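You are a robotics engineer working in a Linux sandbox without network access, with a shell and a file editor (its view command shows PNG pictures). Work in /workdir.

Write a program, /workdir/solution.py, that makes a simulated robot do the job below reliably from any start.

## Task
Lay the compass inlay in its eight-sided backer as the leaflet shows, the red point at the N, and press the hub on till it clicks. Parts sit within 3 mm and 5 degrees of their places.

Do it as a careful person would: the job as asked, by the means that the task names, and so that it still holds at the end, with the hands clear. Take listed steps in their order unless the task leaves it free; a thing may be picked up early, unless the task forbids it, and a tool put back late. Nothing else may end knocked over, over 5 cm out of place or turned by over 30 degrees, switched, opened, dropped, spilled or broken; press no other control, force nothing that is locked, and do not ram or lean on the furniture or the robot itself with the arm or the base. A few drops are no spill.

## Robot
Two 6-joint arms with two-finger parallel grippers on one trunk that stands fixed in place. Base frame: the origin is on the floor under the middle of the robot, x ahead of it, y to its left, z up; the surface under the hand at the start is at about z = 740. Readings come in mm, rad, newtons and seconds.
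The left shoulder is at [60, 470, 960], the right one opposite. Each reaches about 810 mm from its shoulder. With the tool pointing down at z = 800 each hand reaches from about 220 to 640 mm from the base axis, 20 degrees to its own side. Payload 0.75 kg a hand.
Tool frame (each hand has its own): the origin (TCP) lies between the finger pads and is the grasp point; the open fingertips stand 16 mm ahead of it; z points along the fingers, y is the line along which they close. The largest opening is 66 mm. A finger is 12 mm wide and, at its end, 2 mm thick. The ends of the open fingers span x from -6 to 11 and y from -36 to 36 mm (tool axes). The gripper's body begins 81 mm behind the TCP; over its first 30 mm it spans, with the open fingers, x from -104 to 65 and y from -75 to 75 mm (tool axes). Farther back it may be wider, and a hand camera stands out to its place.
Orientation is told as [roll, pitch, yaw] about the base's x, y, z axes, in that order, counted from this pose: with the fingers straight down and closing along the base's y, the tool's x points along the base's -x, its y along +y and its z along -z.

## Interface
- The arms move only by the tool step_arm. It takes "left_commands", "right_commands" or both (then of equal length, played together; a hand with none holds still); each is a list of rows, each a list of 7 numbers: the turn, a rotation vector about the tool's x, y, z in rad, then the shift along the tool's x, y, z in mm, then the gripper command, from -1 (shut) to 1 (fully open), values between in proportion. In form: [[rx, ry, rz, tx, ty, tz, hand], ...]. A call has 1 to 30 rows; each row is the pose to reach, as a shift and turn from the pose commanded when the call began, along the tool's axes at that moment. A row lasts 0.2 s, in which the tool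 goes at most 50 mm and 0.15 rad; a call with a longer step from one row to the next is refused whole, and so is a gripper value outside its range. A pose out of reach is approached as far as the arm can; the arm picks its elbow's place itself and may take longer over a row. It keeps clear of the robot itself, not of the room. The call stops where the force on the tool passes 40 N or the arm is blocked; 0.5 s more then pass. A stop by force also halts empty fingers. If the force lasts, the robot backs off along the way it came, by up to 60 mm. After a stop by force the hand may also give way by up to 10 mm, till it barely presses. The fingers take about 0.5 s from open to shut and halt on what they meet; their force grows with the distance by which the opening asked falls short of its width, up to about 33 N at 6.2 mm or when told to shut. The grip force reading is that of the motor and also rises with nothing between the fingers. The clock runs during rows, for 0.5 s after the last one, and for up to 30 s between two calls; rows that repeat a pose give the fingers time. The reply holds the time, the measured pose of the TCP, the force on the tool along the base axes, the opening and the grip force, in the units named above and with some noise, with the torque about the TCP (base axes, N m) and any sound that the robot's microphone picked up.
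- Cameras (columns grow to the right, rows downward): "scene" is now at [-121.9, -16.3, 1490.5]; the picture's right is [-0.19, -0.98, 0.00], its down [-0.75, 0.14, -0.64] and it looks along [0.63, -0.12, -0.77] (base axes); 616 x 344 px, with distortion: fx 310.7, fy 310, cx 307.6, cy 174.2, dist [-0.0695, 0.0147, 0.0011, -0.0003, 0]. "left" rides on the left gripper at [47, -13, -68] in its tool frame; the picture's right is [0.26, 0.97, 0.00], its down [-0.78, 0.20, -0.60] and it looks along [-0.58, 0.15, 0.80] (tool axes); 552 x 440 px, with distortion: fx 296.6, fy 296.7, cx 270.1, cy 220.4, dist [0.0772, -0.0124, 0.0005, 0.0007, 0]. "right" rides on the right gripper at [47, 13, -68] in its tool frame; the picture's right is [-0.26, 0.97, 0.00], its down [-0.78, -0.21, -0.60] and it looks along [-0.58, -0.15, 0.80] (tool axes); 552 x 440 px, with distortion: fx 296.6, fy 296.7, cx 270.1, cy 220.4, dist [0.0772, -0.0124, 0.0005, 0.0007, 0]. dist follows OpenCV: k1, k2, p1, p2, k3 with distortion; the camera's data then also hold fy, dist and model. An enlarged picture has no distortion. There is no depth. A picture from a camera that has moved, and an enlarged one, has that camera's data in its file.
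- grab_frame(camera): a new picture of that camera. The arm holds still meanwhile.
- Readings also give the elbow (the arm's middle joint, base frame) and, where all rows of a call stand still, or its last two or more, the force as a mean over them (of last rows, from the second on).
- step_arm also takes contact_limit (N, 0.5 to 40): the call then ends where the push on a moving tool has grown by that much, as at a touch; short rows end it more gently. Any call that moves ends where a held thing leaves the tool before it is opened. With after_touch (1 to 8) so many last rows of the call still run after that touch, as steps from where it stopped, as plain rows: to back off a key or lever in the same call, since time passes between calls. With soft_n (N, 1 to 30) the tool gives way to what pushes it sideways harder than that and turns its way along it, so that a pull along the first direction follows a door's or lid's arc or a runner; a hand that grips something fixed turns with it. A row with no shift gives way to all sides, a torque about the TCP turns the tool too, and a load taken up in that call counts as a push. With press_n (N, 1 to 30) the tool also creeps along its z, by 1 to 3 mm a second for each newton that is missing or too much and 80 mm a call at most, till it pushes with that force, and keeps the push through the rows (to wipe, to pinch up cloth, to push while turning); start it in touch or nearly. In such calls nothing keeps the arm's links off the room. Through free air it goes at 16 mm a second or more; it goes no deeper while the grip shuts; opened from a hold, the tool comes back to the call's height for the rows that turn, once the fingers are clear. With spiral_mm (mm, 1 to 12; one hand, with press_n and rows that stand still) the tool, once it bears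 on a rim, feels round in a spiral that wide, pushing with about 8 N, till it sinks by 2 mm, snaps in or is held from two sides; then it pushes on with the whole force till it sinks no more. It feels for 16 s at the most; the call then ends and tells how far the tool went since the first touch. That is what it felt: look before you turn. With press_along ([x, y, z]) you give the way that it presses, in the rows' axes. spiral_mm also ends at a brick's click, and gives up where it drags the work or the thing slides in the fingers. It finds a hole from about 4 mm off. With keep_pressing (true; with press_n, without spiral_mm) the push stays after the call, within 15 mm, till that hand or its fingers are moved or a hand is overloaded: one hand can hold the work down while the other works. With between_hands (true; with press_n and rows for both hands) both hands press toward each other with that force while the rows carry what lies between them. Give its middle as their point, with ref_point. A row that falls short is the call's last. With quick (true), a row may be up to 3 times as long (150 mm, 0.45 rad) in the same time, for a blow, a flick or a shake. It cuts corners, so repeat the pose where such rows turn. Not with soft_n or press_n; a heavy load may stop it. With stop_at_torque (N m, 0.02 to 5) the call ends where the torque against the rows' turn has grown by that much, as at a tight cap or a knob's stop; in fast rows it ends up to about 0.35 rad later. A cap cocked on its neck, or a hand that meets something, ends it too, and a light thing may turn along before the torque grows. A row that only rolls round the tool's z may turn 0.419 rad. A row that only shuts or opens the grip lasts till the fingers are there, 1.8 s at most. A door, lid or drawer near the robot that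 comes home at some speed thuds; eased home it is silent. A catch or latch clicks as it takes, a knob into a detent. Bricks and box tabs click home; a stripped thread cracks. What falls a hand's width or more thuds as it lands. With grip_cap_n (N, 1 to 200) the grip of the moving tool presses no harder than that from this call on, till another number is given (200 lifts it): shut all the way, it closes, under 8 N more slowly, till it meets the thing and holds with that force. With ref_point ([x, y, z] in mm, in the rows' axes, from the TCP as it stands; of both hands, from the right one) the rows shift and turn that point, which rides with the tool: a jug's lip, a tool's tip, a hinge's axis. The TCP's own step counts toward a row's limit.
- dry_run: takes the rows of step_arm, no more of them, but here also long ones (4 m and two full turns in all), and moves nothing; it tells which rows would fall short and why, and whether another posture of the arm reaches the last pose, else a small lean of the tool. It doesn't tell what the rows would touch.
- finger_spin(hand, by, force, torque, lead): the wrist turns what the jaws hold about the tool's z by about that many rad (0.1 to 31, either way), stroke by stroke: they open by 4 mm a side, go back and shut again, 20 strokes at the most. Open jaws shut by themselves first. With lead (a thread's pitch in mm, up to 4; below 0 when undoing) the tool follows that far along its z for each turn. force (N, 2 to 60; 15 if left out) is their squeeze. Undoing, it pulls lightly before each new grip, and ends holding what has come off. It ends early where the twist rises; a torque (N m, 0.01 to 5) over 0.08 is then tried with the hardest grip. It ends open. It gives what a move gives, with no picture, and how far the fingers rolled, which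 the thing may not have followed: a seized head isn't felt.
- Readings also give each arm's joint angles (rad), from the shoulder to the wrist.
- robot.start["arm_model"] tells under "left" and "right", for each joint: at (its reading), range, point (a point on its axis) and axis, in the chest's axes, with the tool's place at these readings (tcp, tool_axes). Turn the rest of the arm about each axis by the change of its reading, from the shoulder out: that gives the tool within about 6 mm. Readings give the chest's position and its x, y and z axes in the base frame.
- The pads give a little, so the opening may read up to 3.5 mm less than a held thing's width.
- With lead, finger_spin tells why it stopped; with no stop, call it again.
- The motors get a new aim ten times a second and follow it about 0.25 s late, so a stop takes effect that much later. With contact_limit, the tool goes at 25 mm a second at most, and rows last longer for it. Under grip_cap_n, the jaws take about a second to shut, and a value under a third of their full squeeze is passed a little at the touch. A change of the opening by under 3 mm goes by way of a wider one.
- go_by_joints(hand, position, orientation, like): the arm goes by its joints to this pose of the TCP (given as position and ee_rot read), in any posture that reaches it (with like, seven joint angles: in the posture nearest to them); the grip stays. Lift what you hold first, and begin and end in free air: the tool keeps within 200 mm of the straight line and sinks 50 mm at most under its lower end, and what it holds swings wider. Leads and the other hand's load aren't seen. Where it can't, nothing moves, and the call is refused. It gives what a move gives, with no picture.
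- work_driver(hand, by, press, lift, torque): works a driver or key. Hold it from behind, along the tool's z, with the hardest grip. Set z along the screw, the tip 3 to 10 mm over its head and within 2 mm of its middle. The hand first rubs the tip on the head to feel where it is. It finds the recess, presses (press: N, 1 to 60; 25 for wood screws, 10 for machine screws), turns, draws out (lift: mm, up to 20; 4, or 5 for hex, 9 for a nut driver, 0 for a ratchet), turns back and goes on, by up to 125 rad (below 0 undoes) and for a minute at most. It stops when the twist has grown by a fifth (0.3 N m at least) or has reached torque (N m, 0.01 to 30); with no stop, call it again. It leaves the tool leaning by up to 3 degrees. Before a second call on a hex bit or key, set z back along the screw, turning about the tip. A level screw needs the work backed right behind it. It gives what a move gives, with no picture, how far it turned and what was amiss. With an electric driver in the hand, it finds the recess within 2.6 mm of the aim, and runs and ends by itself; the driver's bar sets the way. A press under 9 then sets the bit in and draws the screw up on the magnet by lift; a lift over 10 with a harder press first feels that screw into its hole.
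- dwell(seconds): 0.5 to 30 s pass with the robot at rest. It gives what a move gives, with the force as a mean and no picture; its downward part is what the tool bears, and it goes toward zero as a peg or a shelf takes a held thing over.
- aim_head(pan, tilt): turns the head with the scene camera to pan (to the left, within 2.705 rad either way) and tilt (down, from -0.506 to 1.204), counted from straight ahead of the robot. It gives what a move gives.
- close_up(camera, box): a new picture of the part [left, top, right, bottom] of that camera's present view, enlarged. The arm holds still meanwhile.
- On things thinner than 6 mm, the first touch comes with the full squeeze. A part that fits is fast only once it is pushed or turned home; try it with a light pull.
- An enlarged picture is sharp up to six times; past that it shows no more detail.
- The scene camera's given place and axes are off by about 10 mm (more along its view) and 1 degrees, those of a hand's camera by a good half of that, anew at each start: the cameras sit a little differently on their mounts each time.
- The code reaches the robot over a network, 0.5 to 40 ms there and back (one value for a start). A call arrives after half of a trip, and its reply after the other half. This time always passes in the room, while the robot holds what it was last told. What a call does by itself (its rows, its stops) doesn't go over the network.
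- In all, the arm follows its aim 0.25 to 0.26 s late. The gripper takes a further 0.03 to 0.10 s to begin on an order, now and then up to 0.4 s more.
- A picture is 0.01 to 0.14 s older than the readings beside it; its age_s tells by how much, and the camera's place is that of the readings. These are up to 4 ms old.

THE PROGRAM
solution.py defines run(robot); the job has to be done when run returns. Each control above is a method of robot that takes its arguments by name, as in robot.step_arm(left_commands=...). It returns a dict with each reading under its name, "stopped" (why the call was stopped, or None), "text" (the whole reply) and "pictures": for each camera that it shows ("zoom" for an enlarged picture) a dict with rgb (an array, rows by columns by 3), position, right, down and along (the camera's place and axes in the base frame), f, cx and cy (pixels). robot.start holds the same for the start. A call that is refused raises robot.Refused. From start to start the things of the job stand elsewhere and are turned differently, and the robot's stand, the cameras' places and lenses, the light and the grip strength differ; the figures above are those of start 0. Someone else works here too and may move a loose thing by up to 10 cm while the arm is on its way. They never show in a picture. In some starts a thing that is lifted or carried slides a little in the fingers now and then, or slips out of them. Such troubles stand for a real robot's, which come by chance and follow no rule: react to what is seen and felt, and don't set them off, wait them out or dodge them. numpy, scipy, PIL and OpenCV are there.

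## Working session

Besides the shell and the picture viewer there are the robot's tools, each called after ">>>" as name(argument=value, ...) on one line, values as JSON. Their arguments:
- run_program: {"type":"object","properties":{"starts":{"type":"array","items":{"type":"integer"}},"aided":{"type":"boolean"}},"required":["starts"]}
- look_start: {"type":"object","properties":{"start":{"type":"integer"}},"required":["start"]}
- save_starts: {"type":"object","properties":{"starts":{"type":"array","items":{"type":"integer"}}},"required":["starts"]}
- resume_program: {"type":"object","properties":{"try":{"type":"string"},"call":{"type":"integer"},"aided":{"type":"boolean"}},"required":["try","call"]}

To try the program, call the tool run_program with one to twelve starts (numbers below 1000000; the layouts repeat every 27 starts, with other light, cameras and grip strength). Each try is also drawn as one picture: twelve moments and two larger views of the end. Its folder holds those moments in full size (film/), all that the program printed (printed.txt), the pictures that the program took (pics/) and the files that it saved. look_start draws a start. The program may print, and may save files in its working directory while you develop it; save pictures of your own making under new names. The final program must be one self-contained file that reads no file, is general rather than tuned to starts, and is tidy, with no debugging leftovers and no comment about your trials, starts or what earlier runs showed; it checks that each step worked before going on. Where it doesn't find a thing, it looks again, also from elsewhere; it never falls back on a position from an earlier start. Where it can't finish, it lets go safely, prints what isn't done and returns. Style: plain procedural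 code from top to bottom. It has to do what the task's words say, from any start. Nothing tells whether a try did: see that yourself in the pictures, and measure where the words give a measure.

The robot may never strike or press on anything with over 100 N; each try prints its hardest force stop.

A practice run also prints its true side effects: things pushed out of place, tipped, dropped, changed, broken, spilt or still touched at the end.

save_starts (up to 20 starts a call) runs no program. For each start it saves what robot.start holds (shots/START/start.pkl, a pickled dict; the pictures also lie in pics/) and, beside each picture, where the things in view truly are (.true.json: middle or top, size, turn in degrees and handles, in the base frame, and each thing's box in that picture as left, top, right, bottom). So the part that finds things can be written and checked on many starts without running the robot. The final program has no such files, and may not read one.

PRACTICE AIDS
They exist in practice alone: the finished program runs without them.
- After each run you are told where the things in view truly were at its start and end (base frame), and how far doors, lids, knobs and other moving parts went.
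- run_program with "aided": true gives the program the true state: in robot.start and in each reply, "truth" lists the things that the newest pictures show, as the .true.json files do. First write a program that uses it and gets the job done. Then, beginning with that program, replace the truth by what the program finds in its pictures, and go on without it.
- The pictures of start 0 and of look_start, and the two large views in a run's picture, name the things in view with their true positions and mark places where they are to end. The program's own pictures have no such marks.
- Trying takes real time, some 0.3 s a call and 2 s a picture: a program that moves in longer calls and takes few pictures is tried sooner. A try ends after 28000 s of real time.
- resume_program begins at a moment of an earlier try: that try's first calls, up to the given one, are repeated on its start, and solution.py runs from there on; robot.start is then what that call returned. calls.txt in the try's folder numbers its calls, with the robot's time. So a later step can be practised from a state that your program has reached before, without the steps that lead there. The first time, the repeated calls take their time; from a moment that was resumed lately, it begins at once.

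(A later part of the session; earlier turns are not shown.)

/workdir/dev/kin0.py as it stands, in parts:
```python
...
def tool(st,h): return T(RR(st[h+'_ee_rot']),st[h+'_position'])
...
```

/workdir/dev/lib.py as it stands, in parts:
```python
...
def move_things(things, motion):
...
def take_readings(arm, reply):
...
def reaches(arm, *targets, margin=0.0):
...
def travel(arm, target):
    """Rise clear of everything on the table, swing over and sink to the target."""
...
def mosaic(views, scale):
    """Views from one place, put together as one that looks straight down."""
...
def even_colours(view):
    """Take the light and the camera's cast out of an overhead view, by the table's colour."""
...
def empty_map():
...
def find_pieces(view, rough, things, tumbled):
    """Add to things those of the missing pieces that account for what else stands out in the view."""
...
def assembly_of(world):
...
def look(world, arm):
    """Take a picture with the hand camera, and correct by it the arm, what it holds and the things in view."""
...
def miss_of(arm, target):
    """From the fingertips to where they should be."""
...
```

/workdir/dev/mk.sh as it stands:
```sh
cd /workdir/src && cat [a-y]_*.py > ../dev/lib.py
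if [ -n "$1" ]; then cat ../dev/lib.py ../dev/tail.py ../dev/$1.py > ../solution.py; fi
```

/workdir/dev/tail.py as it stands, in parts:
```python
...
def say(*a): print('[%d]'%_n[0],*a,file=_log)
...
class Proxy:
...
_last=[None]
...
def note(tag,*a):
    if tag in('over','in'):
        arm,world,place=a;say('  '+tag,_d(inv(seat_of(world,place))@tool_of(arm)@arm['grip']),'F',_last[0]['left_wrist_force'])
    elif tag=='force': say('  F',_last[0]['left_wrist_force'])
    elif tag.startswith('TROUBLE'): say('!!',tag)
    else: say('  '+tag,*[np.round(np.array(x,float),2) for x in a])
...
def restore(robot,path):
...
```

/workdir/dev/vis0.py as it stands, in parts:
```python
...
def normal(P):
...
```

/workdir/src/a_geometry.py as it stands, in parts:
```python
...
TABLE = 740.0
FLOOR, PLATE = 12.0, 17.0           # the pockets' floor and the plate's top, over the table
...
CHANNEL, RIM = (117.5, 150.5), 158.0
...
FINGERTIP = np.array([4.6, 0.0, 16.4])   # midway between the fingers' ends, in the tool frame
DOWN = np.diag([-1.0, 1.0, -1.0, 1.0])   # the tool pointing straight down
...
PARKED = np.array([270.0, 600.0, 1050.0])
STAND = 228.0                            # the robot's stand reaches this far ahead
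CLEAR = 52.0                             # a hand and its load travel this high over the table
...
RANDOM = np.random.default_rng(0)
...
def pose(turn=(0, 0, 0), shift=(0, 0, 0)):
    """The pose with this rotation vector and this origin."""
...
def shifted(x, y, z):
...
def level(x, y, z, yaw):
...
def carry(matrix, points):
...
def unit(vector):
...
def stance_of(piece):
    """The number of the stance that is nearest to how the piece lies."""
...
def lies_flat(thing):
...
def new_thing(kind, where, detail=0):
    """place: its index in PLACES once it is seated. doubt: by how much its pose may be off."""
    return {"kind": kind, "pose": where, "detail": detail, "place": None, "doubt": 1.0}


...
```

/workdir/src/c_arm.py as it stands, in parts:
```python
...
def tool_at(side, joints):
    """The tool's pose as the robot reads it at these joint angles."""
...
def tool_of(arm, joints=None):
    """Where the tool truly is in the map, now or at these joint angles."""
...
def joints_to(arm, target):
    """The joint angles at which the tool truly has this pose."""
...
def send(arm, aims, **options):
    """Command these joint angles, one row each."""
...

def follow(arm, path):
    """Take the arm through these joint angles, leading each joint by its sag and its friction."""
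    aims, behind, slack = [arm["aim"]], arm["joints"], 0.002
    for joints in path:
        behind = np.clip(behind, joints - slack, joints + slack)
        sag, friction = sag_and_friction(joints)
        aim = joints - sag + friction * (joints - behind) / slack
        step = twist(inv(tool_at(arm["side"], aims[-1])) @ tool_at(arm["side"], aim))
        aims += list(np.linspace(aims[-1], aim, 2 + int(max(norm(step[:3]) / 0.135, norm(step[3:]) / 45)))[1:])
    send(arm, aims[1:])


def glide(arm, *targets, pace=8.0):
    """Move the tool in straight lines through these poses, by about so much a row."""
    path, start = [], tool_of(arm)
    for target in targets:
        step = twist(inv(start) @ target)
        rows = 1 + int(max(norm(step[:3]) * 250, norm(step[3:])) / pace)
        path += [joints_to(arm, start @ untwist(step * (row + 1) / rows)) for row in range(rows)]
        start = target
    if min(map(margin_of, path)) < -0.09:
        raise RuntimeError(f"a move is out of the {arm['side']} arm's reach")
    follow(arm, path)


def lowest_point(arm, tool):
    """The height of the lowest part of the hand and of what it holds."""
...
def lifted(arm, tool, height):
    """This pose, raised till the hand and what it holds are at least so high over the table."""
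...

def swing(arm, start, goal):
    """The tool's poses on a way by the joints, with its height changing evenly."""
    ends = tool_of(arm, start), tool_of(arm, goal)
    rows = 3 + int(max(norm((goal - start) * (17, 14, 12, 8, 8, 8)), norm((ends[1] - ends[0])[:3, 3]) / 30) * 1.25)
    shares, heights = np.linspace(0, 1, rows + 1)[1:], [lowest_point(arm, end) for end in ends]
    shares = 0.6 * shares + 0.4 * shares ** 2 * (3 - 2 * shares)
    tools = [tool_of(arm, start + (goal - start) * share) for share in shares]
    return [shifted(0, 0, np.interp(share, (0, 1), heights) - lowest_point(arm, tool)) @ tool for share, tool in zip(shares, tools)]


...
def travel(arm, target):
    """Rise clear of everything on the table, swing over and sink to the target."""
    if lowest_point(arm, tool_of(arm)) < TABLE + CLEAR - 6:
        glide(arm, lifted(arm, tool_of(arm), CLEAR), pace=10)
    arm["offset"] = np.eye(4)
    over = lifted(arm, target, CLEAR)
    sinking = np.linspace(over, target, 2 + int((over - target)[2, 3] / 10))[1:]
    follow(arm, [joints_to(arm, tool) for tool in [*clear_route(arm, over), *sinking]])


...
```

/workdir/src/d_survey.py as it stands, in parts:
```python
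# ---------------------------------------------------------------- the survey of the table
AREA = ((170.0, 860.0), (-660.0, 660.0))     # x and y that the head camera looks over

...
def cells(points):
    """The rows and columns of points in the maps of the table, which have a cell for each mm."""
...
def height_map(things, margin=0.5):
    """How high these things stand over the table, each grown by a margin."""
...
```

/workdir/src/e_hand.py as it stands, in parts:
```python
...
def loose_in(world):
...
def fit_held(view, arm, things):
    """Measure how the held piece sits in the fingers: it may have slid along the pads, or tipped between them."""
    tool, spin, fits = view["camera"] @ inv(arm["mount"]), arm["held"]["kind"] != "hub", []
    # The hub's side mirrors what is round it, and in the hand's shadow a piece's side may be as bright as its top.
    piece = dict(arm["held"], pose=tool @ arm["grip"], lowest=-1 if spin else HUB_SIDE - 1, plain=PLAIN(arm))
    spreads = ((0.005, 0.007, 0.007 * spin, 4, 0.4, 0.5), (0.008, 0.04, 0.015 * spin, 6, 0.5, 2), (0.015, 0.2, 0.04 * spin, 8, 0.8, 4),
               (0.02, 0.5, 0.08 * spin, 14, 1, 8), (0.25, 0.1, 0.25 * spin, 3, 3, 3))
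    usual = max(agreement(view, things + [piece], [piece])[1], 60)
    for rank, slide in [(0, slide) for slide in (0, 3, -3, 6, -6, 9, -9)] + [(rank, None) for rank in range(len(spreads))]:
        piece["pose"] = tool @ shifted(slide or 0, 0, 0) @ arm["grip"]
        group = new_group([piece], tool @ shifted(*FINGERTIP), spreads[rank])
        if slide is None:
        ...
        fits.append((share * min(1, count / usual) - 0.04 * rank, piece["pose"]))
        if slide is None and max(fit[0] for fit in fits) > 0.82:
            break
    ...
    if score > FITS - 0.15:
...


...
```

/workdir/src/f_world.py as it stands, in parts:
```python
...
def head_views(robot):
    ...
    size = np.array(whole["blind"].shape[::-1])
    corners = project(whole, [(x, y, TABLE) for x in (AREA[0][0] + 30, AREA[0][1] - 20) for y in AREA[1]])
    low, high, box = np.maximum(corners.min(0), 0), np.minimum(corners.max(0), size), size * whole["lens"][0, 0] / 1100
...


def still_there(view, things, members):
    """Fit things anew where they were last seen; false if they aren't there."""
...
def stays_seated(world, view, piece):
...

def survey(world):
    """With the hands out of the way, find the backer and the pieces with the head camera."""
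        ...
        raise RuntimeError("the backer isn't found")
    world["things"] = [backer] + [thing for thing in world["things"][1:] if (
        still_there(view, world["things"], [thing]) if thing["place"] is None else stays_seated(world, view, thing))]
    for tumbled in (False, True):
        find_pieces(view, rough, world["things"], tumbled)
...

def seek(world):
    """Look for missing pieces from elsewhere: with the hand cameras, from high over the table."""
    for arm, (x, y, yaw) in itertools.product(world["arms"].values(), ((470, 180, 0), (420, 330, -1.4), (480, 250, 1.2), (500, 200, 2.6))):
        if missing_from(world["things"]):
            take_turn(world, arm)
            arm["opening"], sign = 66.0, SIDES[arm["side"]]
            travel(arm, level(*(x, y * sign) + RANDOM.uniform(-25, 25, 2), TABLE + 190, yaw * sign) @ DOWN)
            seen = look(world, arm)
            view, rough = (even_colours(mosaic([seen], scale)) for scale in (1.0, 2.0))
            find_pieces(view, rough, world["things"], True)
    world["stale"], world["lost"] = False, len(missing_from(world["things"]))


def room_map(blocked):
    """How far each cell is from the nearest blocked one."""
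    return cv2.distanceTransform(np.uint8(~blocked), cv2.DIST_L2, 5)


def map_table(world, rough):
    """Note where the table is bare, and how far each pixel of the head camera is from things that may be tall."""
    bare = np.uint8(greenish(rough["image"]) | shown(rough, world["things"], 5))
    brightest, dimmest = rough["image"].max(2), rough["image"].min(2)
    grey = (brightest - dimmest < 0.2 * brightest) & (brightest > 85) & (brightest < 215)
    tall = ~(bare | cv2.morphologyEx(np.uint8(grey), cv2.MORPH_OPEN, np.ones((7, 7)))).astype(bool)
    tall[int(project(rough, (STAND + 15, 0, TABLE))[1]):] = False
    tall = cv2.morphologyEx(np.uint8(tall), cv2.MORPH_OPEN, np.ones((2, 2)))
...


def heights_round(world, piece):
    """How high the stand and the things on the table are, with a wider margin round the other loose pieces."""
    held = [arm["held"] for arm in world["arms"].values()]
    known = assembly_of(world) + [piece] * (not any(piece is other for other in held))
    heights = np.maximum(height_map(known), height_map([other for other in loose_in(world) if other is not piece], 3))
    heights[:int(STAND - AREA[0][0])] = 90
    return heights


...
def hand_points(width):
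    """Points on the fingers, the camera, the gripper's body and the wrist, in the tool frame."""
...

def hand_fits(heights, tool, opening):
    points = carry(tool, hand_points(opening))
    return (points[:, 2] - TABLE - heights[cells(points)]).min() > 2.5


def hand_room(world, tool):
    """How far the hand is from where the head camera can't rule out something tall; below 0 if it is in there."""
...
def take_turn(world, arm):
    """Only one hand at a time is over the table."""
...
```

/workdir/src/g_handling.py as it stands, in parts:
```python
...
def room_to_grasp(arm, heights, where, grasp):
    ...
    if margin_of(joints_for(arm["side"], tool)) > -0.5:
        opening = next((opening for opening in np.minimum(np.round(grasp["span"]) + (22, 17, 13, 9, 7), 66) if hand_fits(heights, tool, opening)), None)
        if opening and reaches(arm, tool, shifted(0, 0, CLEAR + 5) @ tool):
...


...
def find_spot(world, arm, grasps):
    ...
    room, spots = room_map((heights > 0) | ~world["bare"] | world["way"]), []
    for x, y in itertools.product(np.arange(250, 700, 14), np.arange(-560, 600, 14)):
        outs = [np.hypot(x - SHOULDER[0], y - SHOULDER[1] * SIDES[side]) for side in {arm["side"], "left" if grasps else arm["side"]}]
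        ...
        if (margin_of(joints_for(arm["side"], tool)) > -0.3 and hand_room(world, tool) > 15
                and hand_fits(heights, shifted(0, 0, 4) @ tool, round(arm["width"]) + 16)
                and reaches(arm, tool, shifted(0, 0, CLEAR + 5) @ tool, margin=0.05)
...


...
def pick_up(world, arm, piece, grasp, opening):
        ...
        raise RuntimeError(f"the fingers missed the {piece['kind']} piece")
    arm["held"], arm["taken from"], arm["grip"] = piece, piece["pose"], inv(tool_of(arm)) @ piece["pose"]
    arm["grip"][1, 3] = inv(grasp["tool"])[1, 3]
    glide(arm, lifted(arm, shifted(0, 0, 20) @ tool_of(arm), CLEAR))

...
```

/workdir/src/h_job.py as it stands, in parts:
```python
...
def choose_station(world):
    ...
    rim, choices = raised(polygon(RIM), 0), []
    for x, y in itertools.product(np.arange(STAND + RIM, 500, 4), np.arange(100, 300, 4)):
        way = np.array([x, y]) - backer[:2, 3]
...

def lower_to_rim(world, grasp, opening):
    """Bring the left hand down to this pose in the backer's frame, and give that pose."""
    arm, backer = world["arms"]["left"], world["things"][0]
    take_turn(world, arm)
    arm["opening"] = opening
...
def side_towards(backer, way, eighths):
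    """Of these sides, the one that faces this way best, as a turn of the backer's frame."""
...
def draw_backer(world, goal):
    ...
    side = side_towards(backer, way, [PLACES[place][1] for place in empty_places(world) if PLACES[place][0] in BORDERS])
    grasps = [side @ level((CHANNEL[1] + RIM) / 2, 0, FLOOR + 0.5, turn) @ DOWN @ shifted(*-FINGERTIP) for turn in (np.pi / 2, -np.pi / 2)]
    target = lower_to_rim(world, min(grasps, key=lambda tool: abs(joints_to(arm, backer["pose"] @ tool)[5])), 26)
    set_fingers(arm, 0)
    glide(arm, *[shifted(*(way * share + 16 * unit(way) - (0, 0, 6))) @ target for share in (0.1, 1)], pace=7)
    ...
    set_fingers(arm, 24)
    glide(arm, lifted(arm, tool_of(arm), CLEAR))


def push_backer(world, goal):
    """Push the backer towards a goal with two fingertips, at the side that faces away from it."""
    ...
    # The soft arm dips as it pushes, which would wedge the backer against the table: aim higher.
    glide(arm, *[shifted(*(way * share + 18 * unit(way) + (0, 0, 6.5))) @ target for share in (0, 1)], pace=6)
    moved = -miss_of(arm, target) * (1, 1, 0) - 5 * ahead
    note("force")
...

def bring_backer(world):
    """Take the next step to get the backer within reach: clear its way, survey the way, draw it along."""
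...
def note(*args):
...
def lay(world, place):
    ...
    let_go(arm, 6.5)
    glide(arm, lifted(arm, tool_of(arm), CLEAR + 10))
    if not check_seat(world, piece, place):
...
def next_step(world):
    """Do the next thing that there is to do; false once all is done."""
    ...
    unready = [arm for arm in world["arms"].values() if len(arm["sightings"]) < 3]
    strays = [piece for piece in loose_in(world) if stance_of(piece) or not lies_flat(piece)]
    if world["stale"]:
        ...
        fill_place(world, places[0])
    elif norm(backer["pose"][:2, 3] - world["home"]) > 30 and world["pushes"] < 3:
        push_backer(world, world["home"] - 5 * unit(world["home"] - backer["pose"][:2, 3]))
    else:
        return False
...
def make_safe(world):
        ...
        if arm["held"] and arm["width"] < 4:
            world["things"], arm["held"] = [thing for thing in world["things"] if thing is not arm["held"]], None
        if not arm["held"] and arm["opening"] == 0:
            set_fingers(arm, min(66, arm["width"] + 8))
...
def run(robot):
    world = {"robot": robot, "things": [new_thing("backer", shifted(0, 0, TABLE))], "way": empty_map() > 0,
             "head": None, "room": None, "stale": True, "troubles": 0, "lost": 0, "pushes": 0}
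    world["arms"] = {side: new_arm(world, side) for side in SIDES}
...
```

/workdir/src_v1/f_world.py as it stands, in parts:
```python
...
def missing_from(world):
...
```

```bash
cd /workdir; python3 - <<'E'
def sub(p,*pairs):
    s=open('src/'+p).read()
    for a,b in pairs:
        assert s.count(a)>=1,(p,a)
        s=s.replace(a,b)
    open('src/'+p,'w').write(s)
sub('e_hand.py',('PLAIN(arm)','spin'),('for fit in fits) > 0.82','for fit in fits) > 0.88'))
sub('a_geometry.py',("STAND = 228.0                            # the robot's stand reaches this far ahead",
 "STAND, STAND_TOP = 180.0, 84.0           # the robot keeps off its stand: so far ahead, and so high over the table"))
sub('c_arm.py',('''def glide(arm, *targets, pace=8.0):
    """Move the tool in straight lines through these poses, by about so much a row."""
''','''def straight_path(arm, targets, pace):
    """The joint angles along straight lines through these poses, about so far apart."""
'''),('''        start = target
    if min(map''','''        start = target
    return path


def glide(arm, *targets, pace=8.0):
    path = straight_path(arm, targets, pace)
    if min(map'''),
('''def swing(arm''','''def rise(arm, height=CLEAR):
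    """Lift the hand and its load to this height over the table, as straight as the joints allow."""
    if lowest_point(arm, tool_of(arm)) < TABLE + height - 6:
        follow(arm, straight_path(arm, [lifted(arm, tool_of(arm), height)], 8))


def swing(arm'''),
('''    if lowest_point(arm, tool_of(arm)) < TABLE + CLEAR - 6:
        glide(arm, lifted(arm, tool_of(arm), CLEAR), pace=10)
''','''    rise(arm)
'''),
('''        glide(arm, lifted(arm, tool_of(arm), CLEAR), pace=10)
''',''))
for p in ('g_handling.py','h_job.py'):
    sub(p,('glide(arm, lifted(arm, tool_of(arm), CLEAR + 10))','rise(arm, CLEAR + 10)'))
sub('h_job.py',('glide(arm, lifted(arm, tool_of(arm), CLEAR))','rise(arm)'),('np.arange(STAND + RIM, 500, 4)','np.arange(STAND + RIM + 48, 500, 4)'))
sub('g_handling.py',('    glide(arm, lifted(arm, shifted(0, 0, 20) @ tool_of(arm), CLEAR))','    rise(arm, max(CLEAR, lowest_point(arm, tool_of(arm)) - TABLE + 20))'),
('if hand_fits(heights, tool, opening)), None)','if hand_fits(arm, heights, tool, opening)), None)'),
('hand_fits(heights, shifted(0, 0, 4)','hand_fits(arm, heights, shifted(0, 0, 4)'),
('np.arange(250, 700, 14), np.arange(-560, 600, 14)','np.arange(264, 700, 14), np.arange(-560, 600, 14)'))
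sub('d_survey.py',('AREA = ((170.0, 860.0)','AREA = ((150.0, 860.0)'))
sub('f_world.py',('AREA[0][0] + 30','AREA[0][0] + 50'),('(STAND + 15, 0, TABLE)','(STAND + 60, 0, TABLE)'),
('''    """How high the stand and the things on the table are,''','''    """How high the things on the table are,'''),
('''    heights = np.maximum(height_map(known), height_map([other for other in loose_in(world) if other is not piece], 3))
    heights[:int(STAND - AREA[0][0])] = 90
    return heights
''','''    return np.maximum(height_map(known), height_map([other for other in loose_in(world) if other is not piece], 3))
'''),
('''def hand_fits(heights, tool, opening):
    points = carry(tool, hand_points(opening))
    return (points[:, 2] - TABLE - heights[cells(points)]).min() > 2.5
''','''def hand_fits(arm, heights, tool, opening):
    """Whether the hand keeps off the things on the table and, as the robot reckons it, off the stand."""
    points = carry(tool, hand_points(opening))
    if (points[:, 2] - TABLE - heights[cells(points)]).min() < 2.5:
        return False
    if points[:, 0].min() < STAND + 40:
        points = carry(tool_at(arm["side"], joints_to(arm, tool)), hand_points(opening))
    return ((points[:, 0] > STAND) | (points[:, 2] > TABLE + STAND_TOP)).all()
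'''))
E
grep -n "rise\b" src/*.py | grep -v "rise(arm" | cut -c1-140
```

```text
src/c_arm.py:22:    rise = np.arctan2(out, wrist[2]) - np.arccos(min(1, (upper ** 2 + distance ** 2 - FOREARM ** 2) / (2 * upper * distance)
src/c_arm.py:23:    fall = np.arctan2(out - upper * np.sin(rise), wrist[2] - upper * np.cos(rise))
src/c_arm.py:24:    lift = rise - np.arctan2(UPPER_ARM[0], UPPER_ARM[2])
src/d_survey.py:146:    for rise in TABLE - points[:, 2].min() + np.arange(0, 45):
src/d_survey.py:147:        moved = points + rise * ray / ray[2]
src/d_survey.py:150:    piece["pose"] = shifted(*(rise * ray / ray[2])) @ piece["pose"]
src/h_job.py:143:    rise, share = (corners_of(piece) - carry(seat, shape_of(piece)["starts"]))[:, 2], agreement(view, world["things"], [pie
src/h_job.py:144:    note("check", rise.max(), rise.min(), group["moved"][3:5], share)
src/h_job.py:145:    if clicked(world) if piece["kind"] == "hub" else share[0] > FITS and rise.max() < 2.4:
src/h_job.py:222:    """After a trouble: rise, put down what a hand still holds, and leave the table to be surveyed anew."""
```

```bash
cd /workdir; sed -i 's/rise(arm/lift_clear(arm/g' src/*.py; cat runs/0[12]*/log.txt | grep REPLY | sed -e 's/^\[[0-9]*\] //' -e 's/[0-9.]\+/N/g' | cut -c1-260 | sort | uniq -c | sort -rn | head -24
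```

```text
    113 REPLY step_arm None ['stops so far: N, the hardest at N N']
     58 REPLY step_arm stopped in row N (left hand): the force on the tool passed its limit at N N (the readings are from after the stop); the commanded pose is now the measured one []
     22 REPLY step_arm None ["right hand out of reach, approached as far as the arm can: row N (row N: the arm would meet the robot's body; short by N mm and N rad)"]
     14 REPLY step_arm None ['heard: snap']
     13 REPLY go_by_joints None ['stops so far: N, the hardest at N N']
      3 REPLY step_arm stopped in row N (left hand): the held thing left the tool; the commanded pose is now the measured one []
      3 REPLY step_arm stopped in row N (left hand): the force on the tool passed its limit at N N (the readings are from after the stop); the commanded pose is now the measured one ['stops so far: N, the hardest at N N', 'stopped in row N (left hand): the force on th
      2 REPLY step_arm stopped in row N (right hand): the held thing left the tool; the commanded pose is now the measured one []
      2 REPLY step_arm stopped in row N (left hand): the held thing left the tool; the commanded pose is now the measured one ['stopped in row N (left hand): the held thing left the tool; the commanded pose is now the measured one']
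      1 REPLY step_arm None ['heard: pop']
      1 REPLY step_arm None ["left hand out of reach, approached as far as the arm can: row N (row N: the arm can't take that pose from this posture; short by N mm and N rad)"]
```

```bash
cd /workdir; cat > dev/sub.py <<'E'
def sub(p,*pairs):
    s=open('/workdir/src/'+p).read()
    for a,b in pairs:
        assert s.count(a)>=1,(p,a)
        s=s.replace(a,b)
    open('/workdir/src/'+p,'w').write(s)
def swap(p,start,end,new):
    s=open('/workdir/src/'+p).read();a=s.index(start);b=s.index(end,a+1) if end else len(s)
    open('/workdir/src/'+p,'w').write(s[:a]+new+s[b:])
E
python3 - <<'E'
import sys;sys.path.insert(0,'dev')
from sub import *
swap('f_world.py','def seek(','def room_map','''def seek(world):
    """Look for missing pieces from elsewhere: with the hand cameras, round where one was last seen and then farther afield."""
    known = len(world["things"])
    for away in (0, 40, 70, 70, 110, 150, 200, 250, 300, 350):
        if not missing_from(world["things"]):
            break
        spot = world["last seen"].get(missing_from(world["things"])[0], world["home"]) + away * unit(RANDOM.normal(size=2))
        arm = world["arms"]["left" if spot[1] > 0 else "right"]
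        tools = [level(*spot, TABLE + 190, k * np.pi / 4) @ DOWN @ shifted(back, 0, 0) for back in (50, 120) for k in RANDOM.permutation(8)]
        tools = [tool for tool in tools if tool[0, 3] > STAND + 70 and reaches(arm, tool, margin=0.05) and hand_room(world, tool) > 10]
        if tools:
            take_turn(world, arm)
            arm["opening"] = 66.0
            travel(arm, tools[0])
            seen = look(world, arm)
            view, rough = (even_colours(mosaic([seen], scale)) for scale in (1.0, 2.0))
            find_pieces(view, rough, world["things"], True)
    for piece in world["things"][known:]:
        piece.update(hidden=True, doubt=4.0)
    world["stale"], world["lost"] = False, len(missing_from(world["things"]))


''')
sub('f_world.py',('''    world["things"] = [backer] + [thing for thing in world["things"][1:] if (
        still_there(view, world["things"], [thing]) if thing["place"] is None else stays_seated(world, view, thing))]
''','''    for piece in world["things"][1:]:
        if not (still_there(view, world["things"], [piece]) if piece["place"] is None else stays_seated(world, view, piece)):
            forget(world, piece)
'''),('def survey(world):','''def forget(world, piece):
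    world["things"] = [thing for thing in world["things"] if thing is not piece]
    world["last seen"][piece["kind"]] = piece["pose"][:2, 3]


def survey(world):'''))
sub('a_geometry.py',('''doubt: by how much its pose may be off."""
    return {"kind": kind, "pose": where, "detail": detail, "place": None, "doubt": 1.0}''','''doubt: by how much its pose may be off. hidden: from the head camera."""
    return {"kind": kind, "pose": where, "detail": detail, "place": None, "doubt": 1.0, "hidden": False}'''))
sub('g_handling.py',('''    arm["held"], arm["taken from"], arm["grip"] = piece, piece["pose"], inv(tool_of(arm)) @ piece["pose"]
''','''    arm["held"], arm["taken from"], arm["grip"], piece["hidden"] = piece, piece["pose"], inv(tool_of(arm)) @ piece["pose"], False
'''))
sub('h_job.py',('if stance_of(piece) or not lies_flat(piece)]','if stance_of(piece) or not lies_flat(piece) or piece["hidden"]]'),
('''            world["things"], arm["held"] = [thing for thing in world["things"] if thing is not arm["held"]], None
''','''            arm["held"]["pose"] = tool_of(arm) @ arm["grip"]
            forget(world, arm["held"])
            arm["held"] = None
'''),('"way": empty_map() > 0,\n','"way": empty_map() > 0, "last seen": {},\n'),
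('''    grasps = [side @ level((CHANNEL[1] + RIM) / 2, 0, FLOOR + 0.5, turn) @ DOWN @ shifted(*-FINGERTIP) for turn in (np.pi / 2, -np.pi / 2)]
    target = lower_to_rim(world, min(grasps, key=lambda tool: abs(joints_to(arm, backer["pose"] @ tool)[5])), 26)
''','''    for lean in (0, 0.08, 0.16, 0.24, 0.32, 0.4):
        grasps = [side @ pose((0, lean, 0), ((CHANNEL[1] + RIM) / 2, 0, FLOOR + 0.5 - 4 * lean)) @ level(0, 0, 0, turn) @ DOWN @ shifted(*-FINGERTIP)
                  for turn in (np.pi / 2, -np.pi / 2)]
        grasp = min(grasps, key=lambda tool: abs(joints_to(arm, backer["pose"] @ tool)[5]))
        if reaches(arm, backer["pose"] @ grasp, shifted(0, 0, CLEAR) @ backer["pose"] @ grasp):
            break
    target = lower_to_rim(world, grasp, 26)
'''),
('''    glide(arm, *[shifted(*(way * share + 18 * unit(way) + (0, 0, 6.5))) @ target for share in (0, 1)], pace=6)
''','''    onward = [shifted(*(way * share + 18 * unit(way) + (0, 0, 8))) @ target for share in np.linspace(0, 1, 20)]
    glide(arm, shifted(*7 * unit(way)) @ target, onward[0], pace=2)
    note("force")
    glide(arm, *itertools.takewhile(lambda tool: reaches(arm, tool, margin=-0.05), onward), pace=6)
'''))
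E
cat > dev/main_push.py <<'E'
def upgrade(world):
    world['last seen']={};world['way']=empty_map()>0;world.setdefault('pushes',0)
    for t in world['things']: t.setdefault('hidden',False)
def run(robot):
    robot=Proxy(robot);world=restore(robot,'/workdir/runs/022_start11/ck/17.pkl');upgrade(world)
    arm,backer=world['arms']['left'],world['things'][0]
    take_readings(arm,robot.start);say('text',robot.start['text'][:60])
    survey(world);say('home',world['home'])
    push_backer(world,world["home"] - 5 * unit(world["home"] - backer["pose"][:2, 3]))
    survey(world)
E
sh dev/mk.sh main_push
```

```text
(no output)
```

>>> resume_program(try="022_start11", call=578)

```text
start 11: the program crashed; ended at 1450 s after 17 calls; force stops 1, the hardest at 45 N; side effects: rose backer is still touched; picture: runs/026_start11/film.png
truly, at the start (base frame, mm): north point middle [604.0, 205.0, 751.0], turned -104.0 degrees; long point middle [624.0, 284.0, 751.0], turned -91.0 degrees; long point middle [742.0, 403.0, 751.0], turned 129.0 degrees; long point middle [558.0, 449.0, 751.0], turned 102.0 degrees; short point middle [496.0, 224.0, 751.0], turned -79.0 degrees; short point middle [498.0, 275.0, 751.0], turned -88.0 degrees; short point middle [615.0, 361.0, 751.0], turned -122.0 degrees; short point middle [459.0, 389.0, 751.0], turned 157.0 degrees; brown border piece middle [318.0, 48.0, 751.0], turned 123.0 degrees; orange border piece middle [674.0, -274.0, 751.0], turned -11.0 degrees; brown border piece middle [320.0, -228.0, 751.0], turned 150.0 degrees; orange border piece middle [615.0, -469.0, 751.0], turned 22.0 degrees; brown border piece middle [469.0, -277.0, 751.0], turned 141.0 degrees; orange border piece middle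 [667.0, -207.0, 751.0], turned 176.0 degrees; brown border piece middle [668.0, -354.0, 751.0], turned -3.0 degrees; orange border piece middle [394.0, -397.0, 751.0], turned 4.0 degrees
truly, at the end (base frame, mm): north point middle [454.0, 191.0, 763.0], turned -90.0 degrees; long point middle [321.0, 193.0, 763.0], turned 89.0 degrees; long point middle [386.0, 125.0, 763.0], turned 179.0 degrees; long point middle [388.0, 260.0, 763.0], turned -1.0 degrees; short point middle [346.0, 154.0, 763.0], turned 134.0 degrees; short point middle [427.0, 231.0, 763.0], turned -46.0 degrees; short point middle [426.0, 152.0, 763.0], turned -136.0 degrees; short point middle [349.0, 232.0, 763.0], turned 45.0 degrees; brown border piece middle [521.0, 190.0, 763.0], turned -91.0 degrees; orange border piece middle [291.0, 99.0, 763.0], turned 134.0 degrees; brown border piece middle [388.0, 326.0, 763.0], turned -1.0 degrees; orange border piece middle [480.0, 96.0, 763.0], turned -136.0 degrees; brown border piece middle [253.0, 194.0, 763.0], turned 89.0 degrees; orange border piece middle [482.0, 286.0, 763.0], turned -46.0 degrees; brown border piece middle [384.0, 58.0, 763.0], turned 179.0 degrees; orange border piece middle [293.0, 287.0, 763.0], turned 44.0 degrees
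Traceback (most recent call last):
  File "solution.py", line 1726, in run
    push_backer(world,world["home"] - 5 * unit(world["home"] - backer["pose"][:2, 3]))
    ~~~~~~~~~~~^^^^^^^^^^^^^^^^^^^^^^^^^^^^^^^^^^^^^^^^^^^^^^^^^^^^^^^^^^^^^^^^^^^^^^^
  File "solution.py", line 1446, in push_backer
    glide(arm, *itertools.takewhile(lambda tool: reaches(arm, tool, margin=-0.05), onward), pace=6)
    ~~~~~^^^^^^^^^^^^^^^^^^^^^^^^^^^^^^^^^^^^^^^^^^^^^^^^^^^^^^^^^^^^^^^^^^^^^^^^^^^^^^^^^^^^^^^^^^
  File "solution.py", line 569, in glide
    follow(arm, path)
    ~~~~~~^^^^^^^^^^^
  File "solution.py", line 551, in follow
    send(arm, aims[1:])
    ~~~~^^^^^^^^^^^^^^^
  File "solution.py", line 539, in send
    raise RuntimeError(reply["stopped"])
RuntimeError: stopped in row 8 (left hand): the force on the tool passed its limit at 45 N (the readings are from after the stop); the commanded pose is now the measured one
```

```bash
cd /workdir; cut -c1-150 runs/026_start11/log.txt | tail -8; cut -c1-110 runs/023_start11/log.txt | tail -48; grep -h -B1 "pushed" runs/024*/log.txt | cut -c1-120; grep -h -A1 "drawn" runs/024*/log.txt | cut -c1-120
```

```text
[578] text taken
[589] survey 18 backer [401 197   0  -1] missing [] strays [] 15s
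[589] home [575.8   3.9]
[592]   look l found 1  off [ 0.1  0.1 -0. ] [-0.1  0.1 -0. ]
[594]   F [-5.1, 5.9, -6.9]
[595] REPLY step_arm stopped in row 8 (left hand): the force on the tool passed its limit at 45 N (the readings are from after the stop); the commande
[578] text taken
[590] survey 18 backer [401 197   0  -1] missing [] strays [] 899s
[593]   look l found 1  off [ 0.  0. -0.] [-0.1  0.1  0. ]
[594] up 0
[595] 6 moved 2.0 up -2.0 F ahead -4.7 z 1.2
[596] 9 moved 2.3 up -1.8 F ahead -7.6 z -1.9
[597] 12 moved 2.6 up -2.7 F ahead -11.7 z 7.8
[598] 15 moved 2.5 up -2.7 F ahead -18.5 z 15.4
[599] 18 moved 2.5 up -2.9 F ahead -22.4 z 21.0
[603]   look l found 1 stale off [0.  0.1 0. ] [0.  0.  0.2]
[604] up 0.6
[605] 6 moved 2.2 up -2.2 F ahead -3.8 z 2.0
[606] 9 moved 2.4 up -1.7 F ahead -8.5 z -2.0
[607] 12 moved 2.4 up -1.8 F ahead -12.7 z 4.0
[608] 15 moved 2.5 up -1.0 F ahead -11.1 z -2.2
[609] 18 moved 3.7 up -0.0 F ahead -13.5 z -3.3
[610] 21 moved 5.7 up 1.1 F ahead -16.2 z 1.6
[611] 24 moved 7.8 up 2.8 F ahead -14.8 z -0.2
[612] 27 moved 11.7 up 4.8 F ahead -11.4 z -5.1
[613] 30 moved 14.3 up 6.3 F ahead -12.0 z -2.2
[614] 33 moved 19.0 up 8.5 F ahead -13.0 z -1.5
[618]   look l found 1 stale off [ 0.1  0.1 -0. ] [-0.2  0.2  0.7]
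[619] up 1.2
[620] 6 moved 1.7 up -2.2 F ahead -5.7 z 1.0
[621] 9 moved 2.0 up -1.9 F ahead -8.1 z -2.4
[622] 12 moved 2.0 up -1.1 F ahead -10.2 z -2.6
[623] 15 moved 1.8 up 0.2 F ahead -10.3 z -3.3
[624] 18 moved 4.9 up 2.6 F ahead -8.9 z -4.1
[625] 21 moved 6.3 up 4.3 F ahead -12.4 z -4.0
[626] 24 moved 8.3 up 8.6 F ahead -10.9 z -2.6
[602]   F [-12.7, 11.0, 1.3]
[602]   pushed [-173.6  154.9    2.1] [ 164.2 -157.5   -0. ]
[108]   drawn 7.6 [ 183.  -177.5    0.1] [-181.9  178.2    0. ]
[109]   F [-1.9, 0.6, 2.0]
--
[97]   drawn 7.5 [ 172.1 -167.1    0.2] [-169.1  165.4    0. ]
[98]   F [-3.9, 2.2, -0.4]
--
[116]   drawn 7.7 [ 170.5 -196.3   -1.7] [-171.9  197.3    0. ]
[117]   F [-2.7, 2.6, 6.4]
```

```bash
cd /workdir; python3 - <<'E'
import sys;sys.path.insert(0,'dev')
from sub import *
sub('h_job.py',('''def lower_to_rim(world, grasp, opening):
    """Bring the left hand down to this pose in the backer's frame, and give that pose."""
    arm, backer = world["arms"]["left"], world["things"][0]
''','''def lower_to_rim(world, arm, grasp, opening):
    """Bring the hand down to this pose in the backer's frame, and give that pose."""
    backer = world["things"][0]
'''),('lower_to_rim(world, grasp, 26)','lower_to_rim(world, arm, grasp, 26)'),
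('''        push_backer(world, world["home"] - 5 * unit(world["home"] - backer["pose"][:2, 3]))
''','''        push_backer(world)
'''),('world["pushes"] < 3','world["pushes"] < 5'))
swap('h_job.py','def push_backer','def bring_backer','''def push_backer(world):
    """Push the backer towards where it stood, with two fingertips: sideways first, then away.

    Both ways run across the arm. Pushing along itself, the soft arm would dip and wedge the backer against the table.
    """
    backer = world["things"][0]
    way = np.r_[world["home"] - (15, 0) - backer["pose"][:2, 3], 0]
    side = side_towards(backer, way * ((0, 1, 0) if abs(way[1]) > 18 else (1, 0, 0)), range(8))
    ahead, grasp = (backer["pose"] @ side)[:3, 0], side @ pose((0, -0.07, 0), (-RIM - 14, 0, 7)) @ DOWN @ shifted(*-FINGERTIP)
    arm = world["arms"]["left" if (backer["pose"] @ grasp)[1, 3] > 0 else "right"]
    world["pushes"] += 1
    target = lower_to_rim(world, arm, grasp, 66)
    glide(arm, *[shifted(*(ahead * length + (0, 0, bias))) @ target for length, bias in ((7, 0), (18, 3), (way @ ahead + 18, 3))], pace=5)
    moved = -miss_of(arm, target) * (1, 1, 0) - 5 * ahead
    note("force")
    note("pushed", miss_of(arm, target), way)
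    move_things(assembly_of(world), shifted(*moved))
    glide(arm, shifted(*(moved - 6 * ahead)) @ target, pace=5)
    lift_clear(arm)


''')
E
python3 - <<'E'
s=open('/workdir/dev/main_push.py').read()
a=s.index('    push_backer(')
open('/workdir/dev/main_push.py','w').write(s[:a]+'''    while next_step(world): pass
''')
s=open('/workdir/dev/tail.py').read()
s=s.replace("say('  F',_last[0]['left_wrist_force'])","say('  F',_last[0]['left_wrist_force'],_last[0]['right_wrist_force'])")
open('/workdir/dev/tail.py','w').write(s)
E
sh dev/mk.sh main_push
```

```text
(no output)
```

>>> resume_program(try="022_start11", call=578)

```text
start 11: the program crashed; ended at 1451 s after 16 calls; force stops 1, the hardest at 40 N; side effects: none; picture: runs/027_start11/film.png
truly, at the start (base frame, mm): north point middle [604.0, 205.0, 751.0], turned -104.0 degrees; long point middle [624.0, 284.0, 751.0], turned -91.0 degrees; long point middle [742.0, 403.0, 751.0], turned 129.0 degrees; long point middle [558.0, 449.0, 751.0], turned 102.0 degrees; short point middle [496.0, 224.0, 751.0], turned -79.0 degrees; short point middle [498.0, 275.0, 751.0], turned -88.0 degrees; short point middle [615.0, 361.0, 751.0], turned -122.0 degrees; short point middle [459.0, 389.0, 751.0], turned 157.0 degrees; brown border piece middle [318.0, 48.0, 751.0], turned 123.0 degrees; orange border piece middle [674.0, -274.0, 751.0], turned -11.0 degrees; brown border piece middle [320.0, -228.0, 751.0], turned 150.0 degrees; orange border piece middle [615.0, -469.0, 751.0], turned 22.0 degrees; brown border piece middle [469.0, -277.0, 751.0], turned 141.0 degrees; orange border piece middle [667.0, -207.0, 751.0], turned 176.0 degrees; brown border piece middle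 [668.0, -354.0, 751.0], turned -3.0 degrees; orange border piece middle [394.0, -397.0, 751.0], turned 4.0 degrees
truly, at the end (base frame, mm): north point middle [466.0, 48.0, 763.0], turned -91.0 degrees; long point middle [331.0, 50.0, 763.0], turned 89.0 degrees; long point middle [397.0, -17.0, 763.0], turned 179.0 degrees; long point middle [399.0, 116.0, 763.0], turned -1.0 degrees; short point middle [359.0, 11.0, 763.0], turned 133.0 degrees; short point middle [439.0, 88.0, 763.0], turned -46.0 degrees; short point middle [436.0, 9.0, 763.0], turned -136.0 degrees; short point middle [360.0, 89.0, 763.0], turned 44.0 degrees; brown border piece middle [533.0, 47.0, 763.0], turned -91.0 degrees; orange border piece middle [301.0, -43.0, 763.0], turned 134.0 degrees; brown border piece middle [401.0, 183.0, 763.0], turned -1.0 degrees; orange border piece middle [492.0, -47.0, 763.0], turned -136.0 degrees; brown border piece middle [265.0, 53.0, 763.0], turned 88.0 degrees; orange border piece middle [494.0, 142.0, 763.0], turned -46.0 degrees; brown border piece middle [396.0, -85.0, 763.0], turned 179.0 degrees; orange border piece middle [306.0, 146.0, 763.0], turned 44.0 degrees
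Traceback (most recent call last):
  File "solution.py", line 1725, in run
    while next_step(world): pass
          ~~~~~~~~~^^^^^^^
  File "solution.py", line 1595, in next_step
    push_backer(world)
    ~~~~~~~~~~~^^^^^^^
  File "solution.py", line 1445, in push_backer
    glide(arm, *[shifted(*(ahead * length + (0, 0, bias))) @ target for length, bias in ((7, 0), (18, 3), (way @ ahead + 18, 3))], pace=5)
    ~~~~~^^^^^^^^^^^^^^^^^^^^^^^^^^^^^^^^^^^^^^^^^^^^^^^^^^^^^^^^^^^^^^^^^^^^^^^^^^^^^^^^^^^^^^^^^^^^^^^^^^^^^^^^^^^^^^^^^^^^^^^^^^^^^^^^^
  File "solution.py", line 569, in glide
    follow(arm, path)
    ~~~~~~^^^^^^^^^^^
  File "solution.py", line 551, in follow
    send(arm, aims[1:])
    ~~~~^^^^^^^^^^^^^^^
  File "solution.py", line 539, in send
    raise RuntimeError(reply["stopped"])
RuntimeError: stopped in row 10 (left hand): the force on the tool passed its limit at 40 N (the readings are from after the stop); the commanded pose is now the measured one
```

```bash
cd /workdir; cut -c1-170 runs/027_start11/log.txt | tail -28
```

```text
[578] text taken
[589] survey 18 backer [401 197   0  -1] missing [] strays [] 11s
[589] home [575.8   3.9]
[591]   look l found 1  off [0.1 0.1 0. ] [0.1 0.2 0. ]
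[594] REPLY step_arm stopped in row 10 (left hand): the force on the tool passed its limit at 40 N (the readings are from after the stop); the commanded pose is now the m
```

```bash
cd /workdir; cat > dev/main_push2.py <<'E'
def upgrade(world):
    world['last seen']={};world['way']=empty_map()>0;world.setdefault('pushes',0)
    for t in world['things']: t.setdefault('hidden',False)
def run(robot):
    robot=Proxy(robot);world=restore(robot,'/workdir/runs/022_start11/ck/17.pkl');upgrade(world)
    arm,backer=world['arms']['left'],world['things'][0]
    take_readings(arm,robot.start);survey(world)
    side=side_towards(backer,np.array([0,-1,0]),range(8))
    ahead, grasp = (backer["pose"] @ side)[:3, 0], side @ pose((0, -0.07, 0), (-RIM - 14, 0, 7)) @ DOWN @ shifted(*-FINGERTIP)
    target = lower_to_rim(world, arm, grasp, 66)
    ds=np.arange(0,210,5.)
    path=[joints_to(arm,shifted(*(ahead*d+(0,0,np.clip((d-7)*.3,0,3))))@target) for d in ds]
    for k in range(0,len(ds),3):
        follow(arm,path[k:k+3])
        F=np.array(_last[0]['left_wrist_force']);m=-miss_of(arm,target)
        say(ds[k+2],'moved %.1f side %.1f up %.1f'%(m@ahead,m[0],m[2]),'F',F,'dq',(arm['joints']-path[k+2])*1000)
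        if norm(F)>30: break
    glide(arm,shifted(*(ahead*(m@ahead-14)))@target);lift_clear(arm)
E
sh dev/mk.sh main_push2
```

```text
(no output)
```

>>> resume_program(try="022_start11", call=578)

```text
start 11: the program ran to its end; ended at 1450 s after 20 calls; force stops 0; side effects: none; picture: runs/028_start11/film.png
truly, at the start (base frame, mm): north point middle [604.0, 205.0, 751.0], turned -104.0 degrees; long point middle [624.0, 284.0, 751.0], turned -91.0 degrees; long point middle [742.0, 403.0, 751.0], turned 129.0 degrees; long point middle [558.0, 449.0, 751.0], turned 102.0 degrees; short point middle [496.0, 224.0, 751.0], turned -79.0 degrees; short point middle [498.0, 275.0, 751.0], turned -88.0 degrees; short point middle [615.0, 361.0, 751.0], turned -122.0 degrees; short point middle [459.0, 389.0, 751.0], turned 157.0 degrees; brown border piece middle [318.0, 48.0, 751.0], turned 123.0 degrees; orange border piece middle [674.0, -274.0, 751.0], turned -11.0 degrees; brown border piece middle [320.0, -228.0, 751.0], turned 150.0 degrees; orange border piece middle [615.0, -469.0, 751.0], turned 22.0 degrees; brown border piece middle [469.0, -277.0, 751.0], turned 141.0 degrees; orange border piece middle [667.0, -207.0, 751.0], turned 176.0 degrees; brown border piece middle [668.0, -354.0, 751.0], turned -3.0 degrees; orange border piece middle [394.0, -397.0, 751.0], turned 4.0 degrees
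truly, at the end (base frame, mm): north point middle [455.0, 179.0, 763.0], turned -92.0 degrees; long point middle [321.0, 184.0, 763.0], turned 88.0 degrees; long point middle [385.0, 115.0, 763.0], turned 178.0 degrees; long point middle [391.0, 248.0, 763.0], turned -2.0 degrees; short point middle [347.0, 143.0, 763.0], turned 133.0 degrees; short point middle [429.0, 219.0, 763.0], turned -47.0 degrees; short point middle [425.0, 141.0, 763.0], turned -137.0 degrees; short point middle [350.0, 222.0, 763.0], turned 43.0 degrees; brown border piece middle [522.0, 177.0, 763.0], turned -92.0 degrees; orange border piece middle [289.0, 91.0, 763.0], turned 132.0 degrees; brown border piece middle [392.0, 315.0, 763.0], turned -2.0 degrees; orange border piece middle [480.0, 84.0, 763.0], turned -137.0 degrees; brown border piece middle [254.0, 187.0, 763.0], turned 87.0 degrees; orange border piece middle [485.0, 273.0, 763.0], turned -47.0 degrees; brown border piece middle [382.0, 47.0, 763.0], turned 178.0 degrees; orange border piece middle [297.0, 280.0, 763.0], turned 43.0 degrees
```

```bash
cd /workdir; cut -c1-170 runs/028_start11/log.txt | tail -28
```

```text
[589] survey 18 backer [401 197   0  -1] missing [] strays [] 10s
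[591]   look l found 1  off [0.  0.1 0. ] [0.1 0.2 0.1]
[593] 10.0 moved 4.4 side -0.1 up 0.4 F [-2.4  3.3 -0.2] dq [-14.9  -0.1   3.2  -2.2   1.6 -15.1]
[594] 25.0 moved 4.9 side 0.2 up 1.3 F [-6.  13.1  7.5] dq [-47.    0.    8.4 -24.   10.3 -16.7]
[595] 40.0 moved 7.5 side 2.3 up 1.1 F [-7.8 17.1  5.4] dq [-80.5  -1.2  11.7 -25.9  18.2 -56. ]
[596] 55.0 moved 13.9 side 5.6 up 1.3 F [-7.8 27.2 21.2] dq [-98.9  -2.8  13.1 -40.2  20.4 -74. ]
```

```bash
cd /workdir; python3 - <<'E'
import sys;sys.path.insert(0,'dev')
from sub import *
sub('c_arm.py',('def follow(arm, path):','def follow(arm, path, **options):'),('    send(arm, aims[1:])','    send(arm, aims[1:], **options)'),
('def glide(arm, *targets, pace=8.0):','def glide(arm, *targets, pace=8.0, **options):'),('''arm's reach")
    follow(arm, path)''','''arm's reach")
    follow(arm, path, **options)'''))
E
cat > dev/main_push2.py <<'E'
def upgrade(world):
    world['last seen']={};world['way']=empty_map()>0;world.setdefault('pushes',0)
    for t in world['things']: t.setdefault('hidden',False)
def run(robot):
    robot=Proxy(robot);world=restore(robot,'/workdir/runs/022_start11/ck/17.pkl');upgrade(world)
    arm,backer=world['arms']['left'],world['things'][0]
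    take_readings(arm,robot.start);survey(world)
    side=side_towards(backer,np.array([1,-1,0]),range(8))
    ahead, grasp = (backer["pose"] @ side)[:3, 0], side @ pose((0, -0.07, 0), (-RIM - 14, 0, 5)) @ DOWN @ shifted(*-FINGERTIP)
    target = lower_to_rim(world, arm, grasp, 66)
    ds=np.arange(0,240,3.)
    path=[joints_to(arm,shifted(*(ahead*d))@target) for d in ds]
    for k in range(0,len(ds),10):
        follow(arm,path[k:k+10],press_n=1)
        F=np.array(_last[0]['left_wrist_force']);m=-miss_of(arm,target)
        say(ds[k+9],'moved %.1f side %.1f up %.1f'%(m@ahead,m@np.cross((0,0,1),ahead),m[2]),'F',F,'t',_last[0]['t'])
        if norm(F)>34: break
    glide(arm,shifted(*(ahead*(m@ahead-14)))@target);lift_clear(arm)
    say('lifted',lowest_point(arm,tool_of(arm))-TABLE)
E
sh dev/mk.sh main_push2
```

```text
(no output)
```

>>> resume_program(try="022_start11", call=578)

```text
start 11: the program ran to its end; ended at 1467 s after 24 calls; force stops 0; side effects: none; picture: runs/029_start11/film.png
truly, at the start (base frame, mm): north point middle [604.0, 205.0, 751.0], turned -104.0 degrees; long point middle [624.0, 284.0, 751.0], turned -91.0 degrees; long point middle [742.0, 403.0, 751.0], turned 129.0 degrees; long point middle [558.0, 449.0, 751.0], turned 102.0 degrees; short point middle [496.0, 224.0, 751.0], turned -79.0 degrees; short point middle [498.0, 275.0, 751.0], turned -88.0 degrees; short point middle [615.0, 361.0, 751.0], turned -122.0 degrees; short point middle [459.0, 389.0, 751.0], turned 157.0 degrees; brown border piece middle [318.0, 48.0, 751.0], turned 123.0 degrees; orange border piece middle [674.0, -274.0, 751.0], turned -11.0 degrees; brown border piece middle [320.0, -228.0, 751.0], turned 150.0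 degrees; orange border piece middle [615.0, -469.0, 751.0], turned 22.0 degrees; brown border piece middle [469.0, -277.0, 751.0], turned 141.0 degrees; orange border piece middle [667.0, -207.0, 751.0], turned 176.0 degrees; brown border piece middle [668.0, -354.0, 751.0], turned -3.0 degrees; orange border piece middle [394.0, -397.0, 751.0], turned 4.0 degrees
truly, at the end (base frame, mm): north point middle [576.0, 68.0, 763.0], turned -90.0 degrees; long point middle [442.0, 70.0, 763.0], turned 90.0 degrees; long point middle [509.0, 3.0, 763.0], turned 180.0 degrees; long point middle [510.0, 136.0, 763.0], turned 0.0 degrees; short point middle [470.0, 30.0, 763.0], turned 135.0 degrees; short point middle [549.0, 108.0, 763.0], turned -45.0 degrees; short point middle [548.0, 30.0, 763.0], turned -135.0 degrees; short point middle [470.0, 109.0, 763.0], turned 45.0 degrees; brown border piece middle [644.0, 67.0, 763.0], turned -91.0 degrees; orange border piece middle [415.0, -26.0, 763.0], turned 135.0 degrees; brown border piece middle [512.0, 203.0, 763.0], turned -1.0 degrees; orange border piece middle [604.0, -27.0, 763.0], turned -135.0 degrees; brown border piece middle [376.0, 68.0, 763.0], turned 90.0 degrees; orange border piece middle [606.0, 162.0, 763.0], turned -46.0 degrees; brown border piece middle [509.0, -66.0, 763.0], turned 180.0 degrees; orange border piece middle [416.0, 164.0, 763.0], turned 45.0 degrees
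```

```bash
cd /workdir; d=$(ls -d runs/*_start11 | tail -1); echo $d; cut -c1-260 $d/log.txt | tail -28
```

```text
runs/029_start11
[589] survey 18 backer [401 197   0  -1] missing [] strays [] 9s
[592]   look l found 1  off [ 0.1  0.1 -0. ] [-0.1  0.1 -0. ]
[594] 27.0 moved 7.8 side -0.6 up -1.4 F [-13.2  12.2   4.9] t 1447.1
[595] 57.0 moved 38.2 side -0.1 up 4.6 F [-12.6  11.9   2.6] t 1449.7
[596] 87.0 moved 68.8 side 0.4 up 10.5 F [-9.6  9.7  1.5] t 1452.2
[597] 117.0 moved 100.0 side 1.2 up 11.6 F [-10.9  10.8   3.5] t 1454.7
[598] 147.0 moved 130.5 side 1.5 up 12.0 F [-10.7  10.2   1.4] t 1457.3
[599] 177.0 moved 161.7 side 1.5 up 12.7 F [-9.9  8.9  0.1] t 1459.8
[600] 207.0 moved 191.3 side 2.5 up 32.5 F [-13.1  12.9   7.7] t 1462.4
[601] 237.0 moved 233.1 side -1.3 up 47.0 F [-3.2  3.1  0.4] t 1464.9
[602] lifted 51.98581976656237
```

```bash
cd /workdir; sed -i 's/press_n=1)/press_n=5)/; s/if norm(F)>34: break/if norm(F)>34 or m[2]>9: break/' dev/main_push2.py; sh dev/mk.sh main_push2
```

```text
(no output)
```

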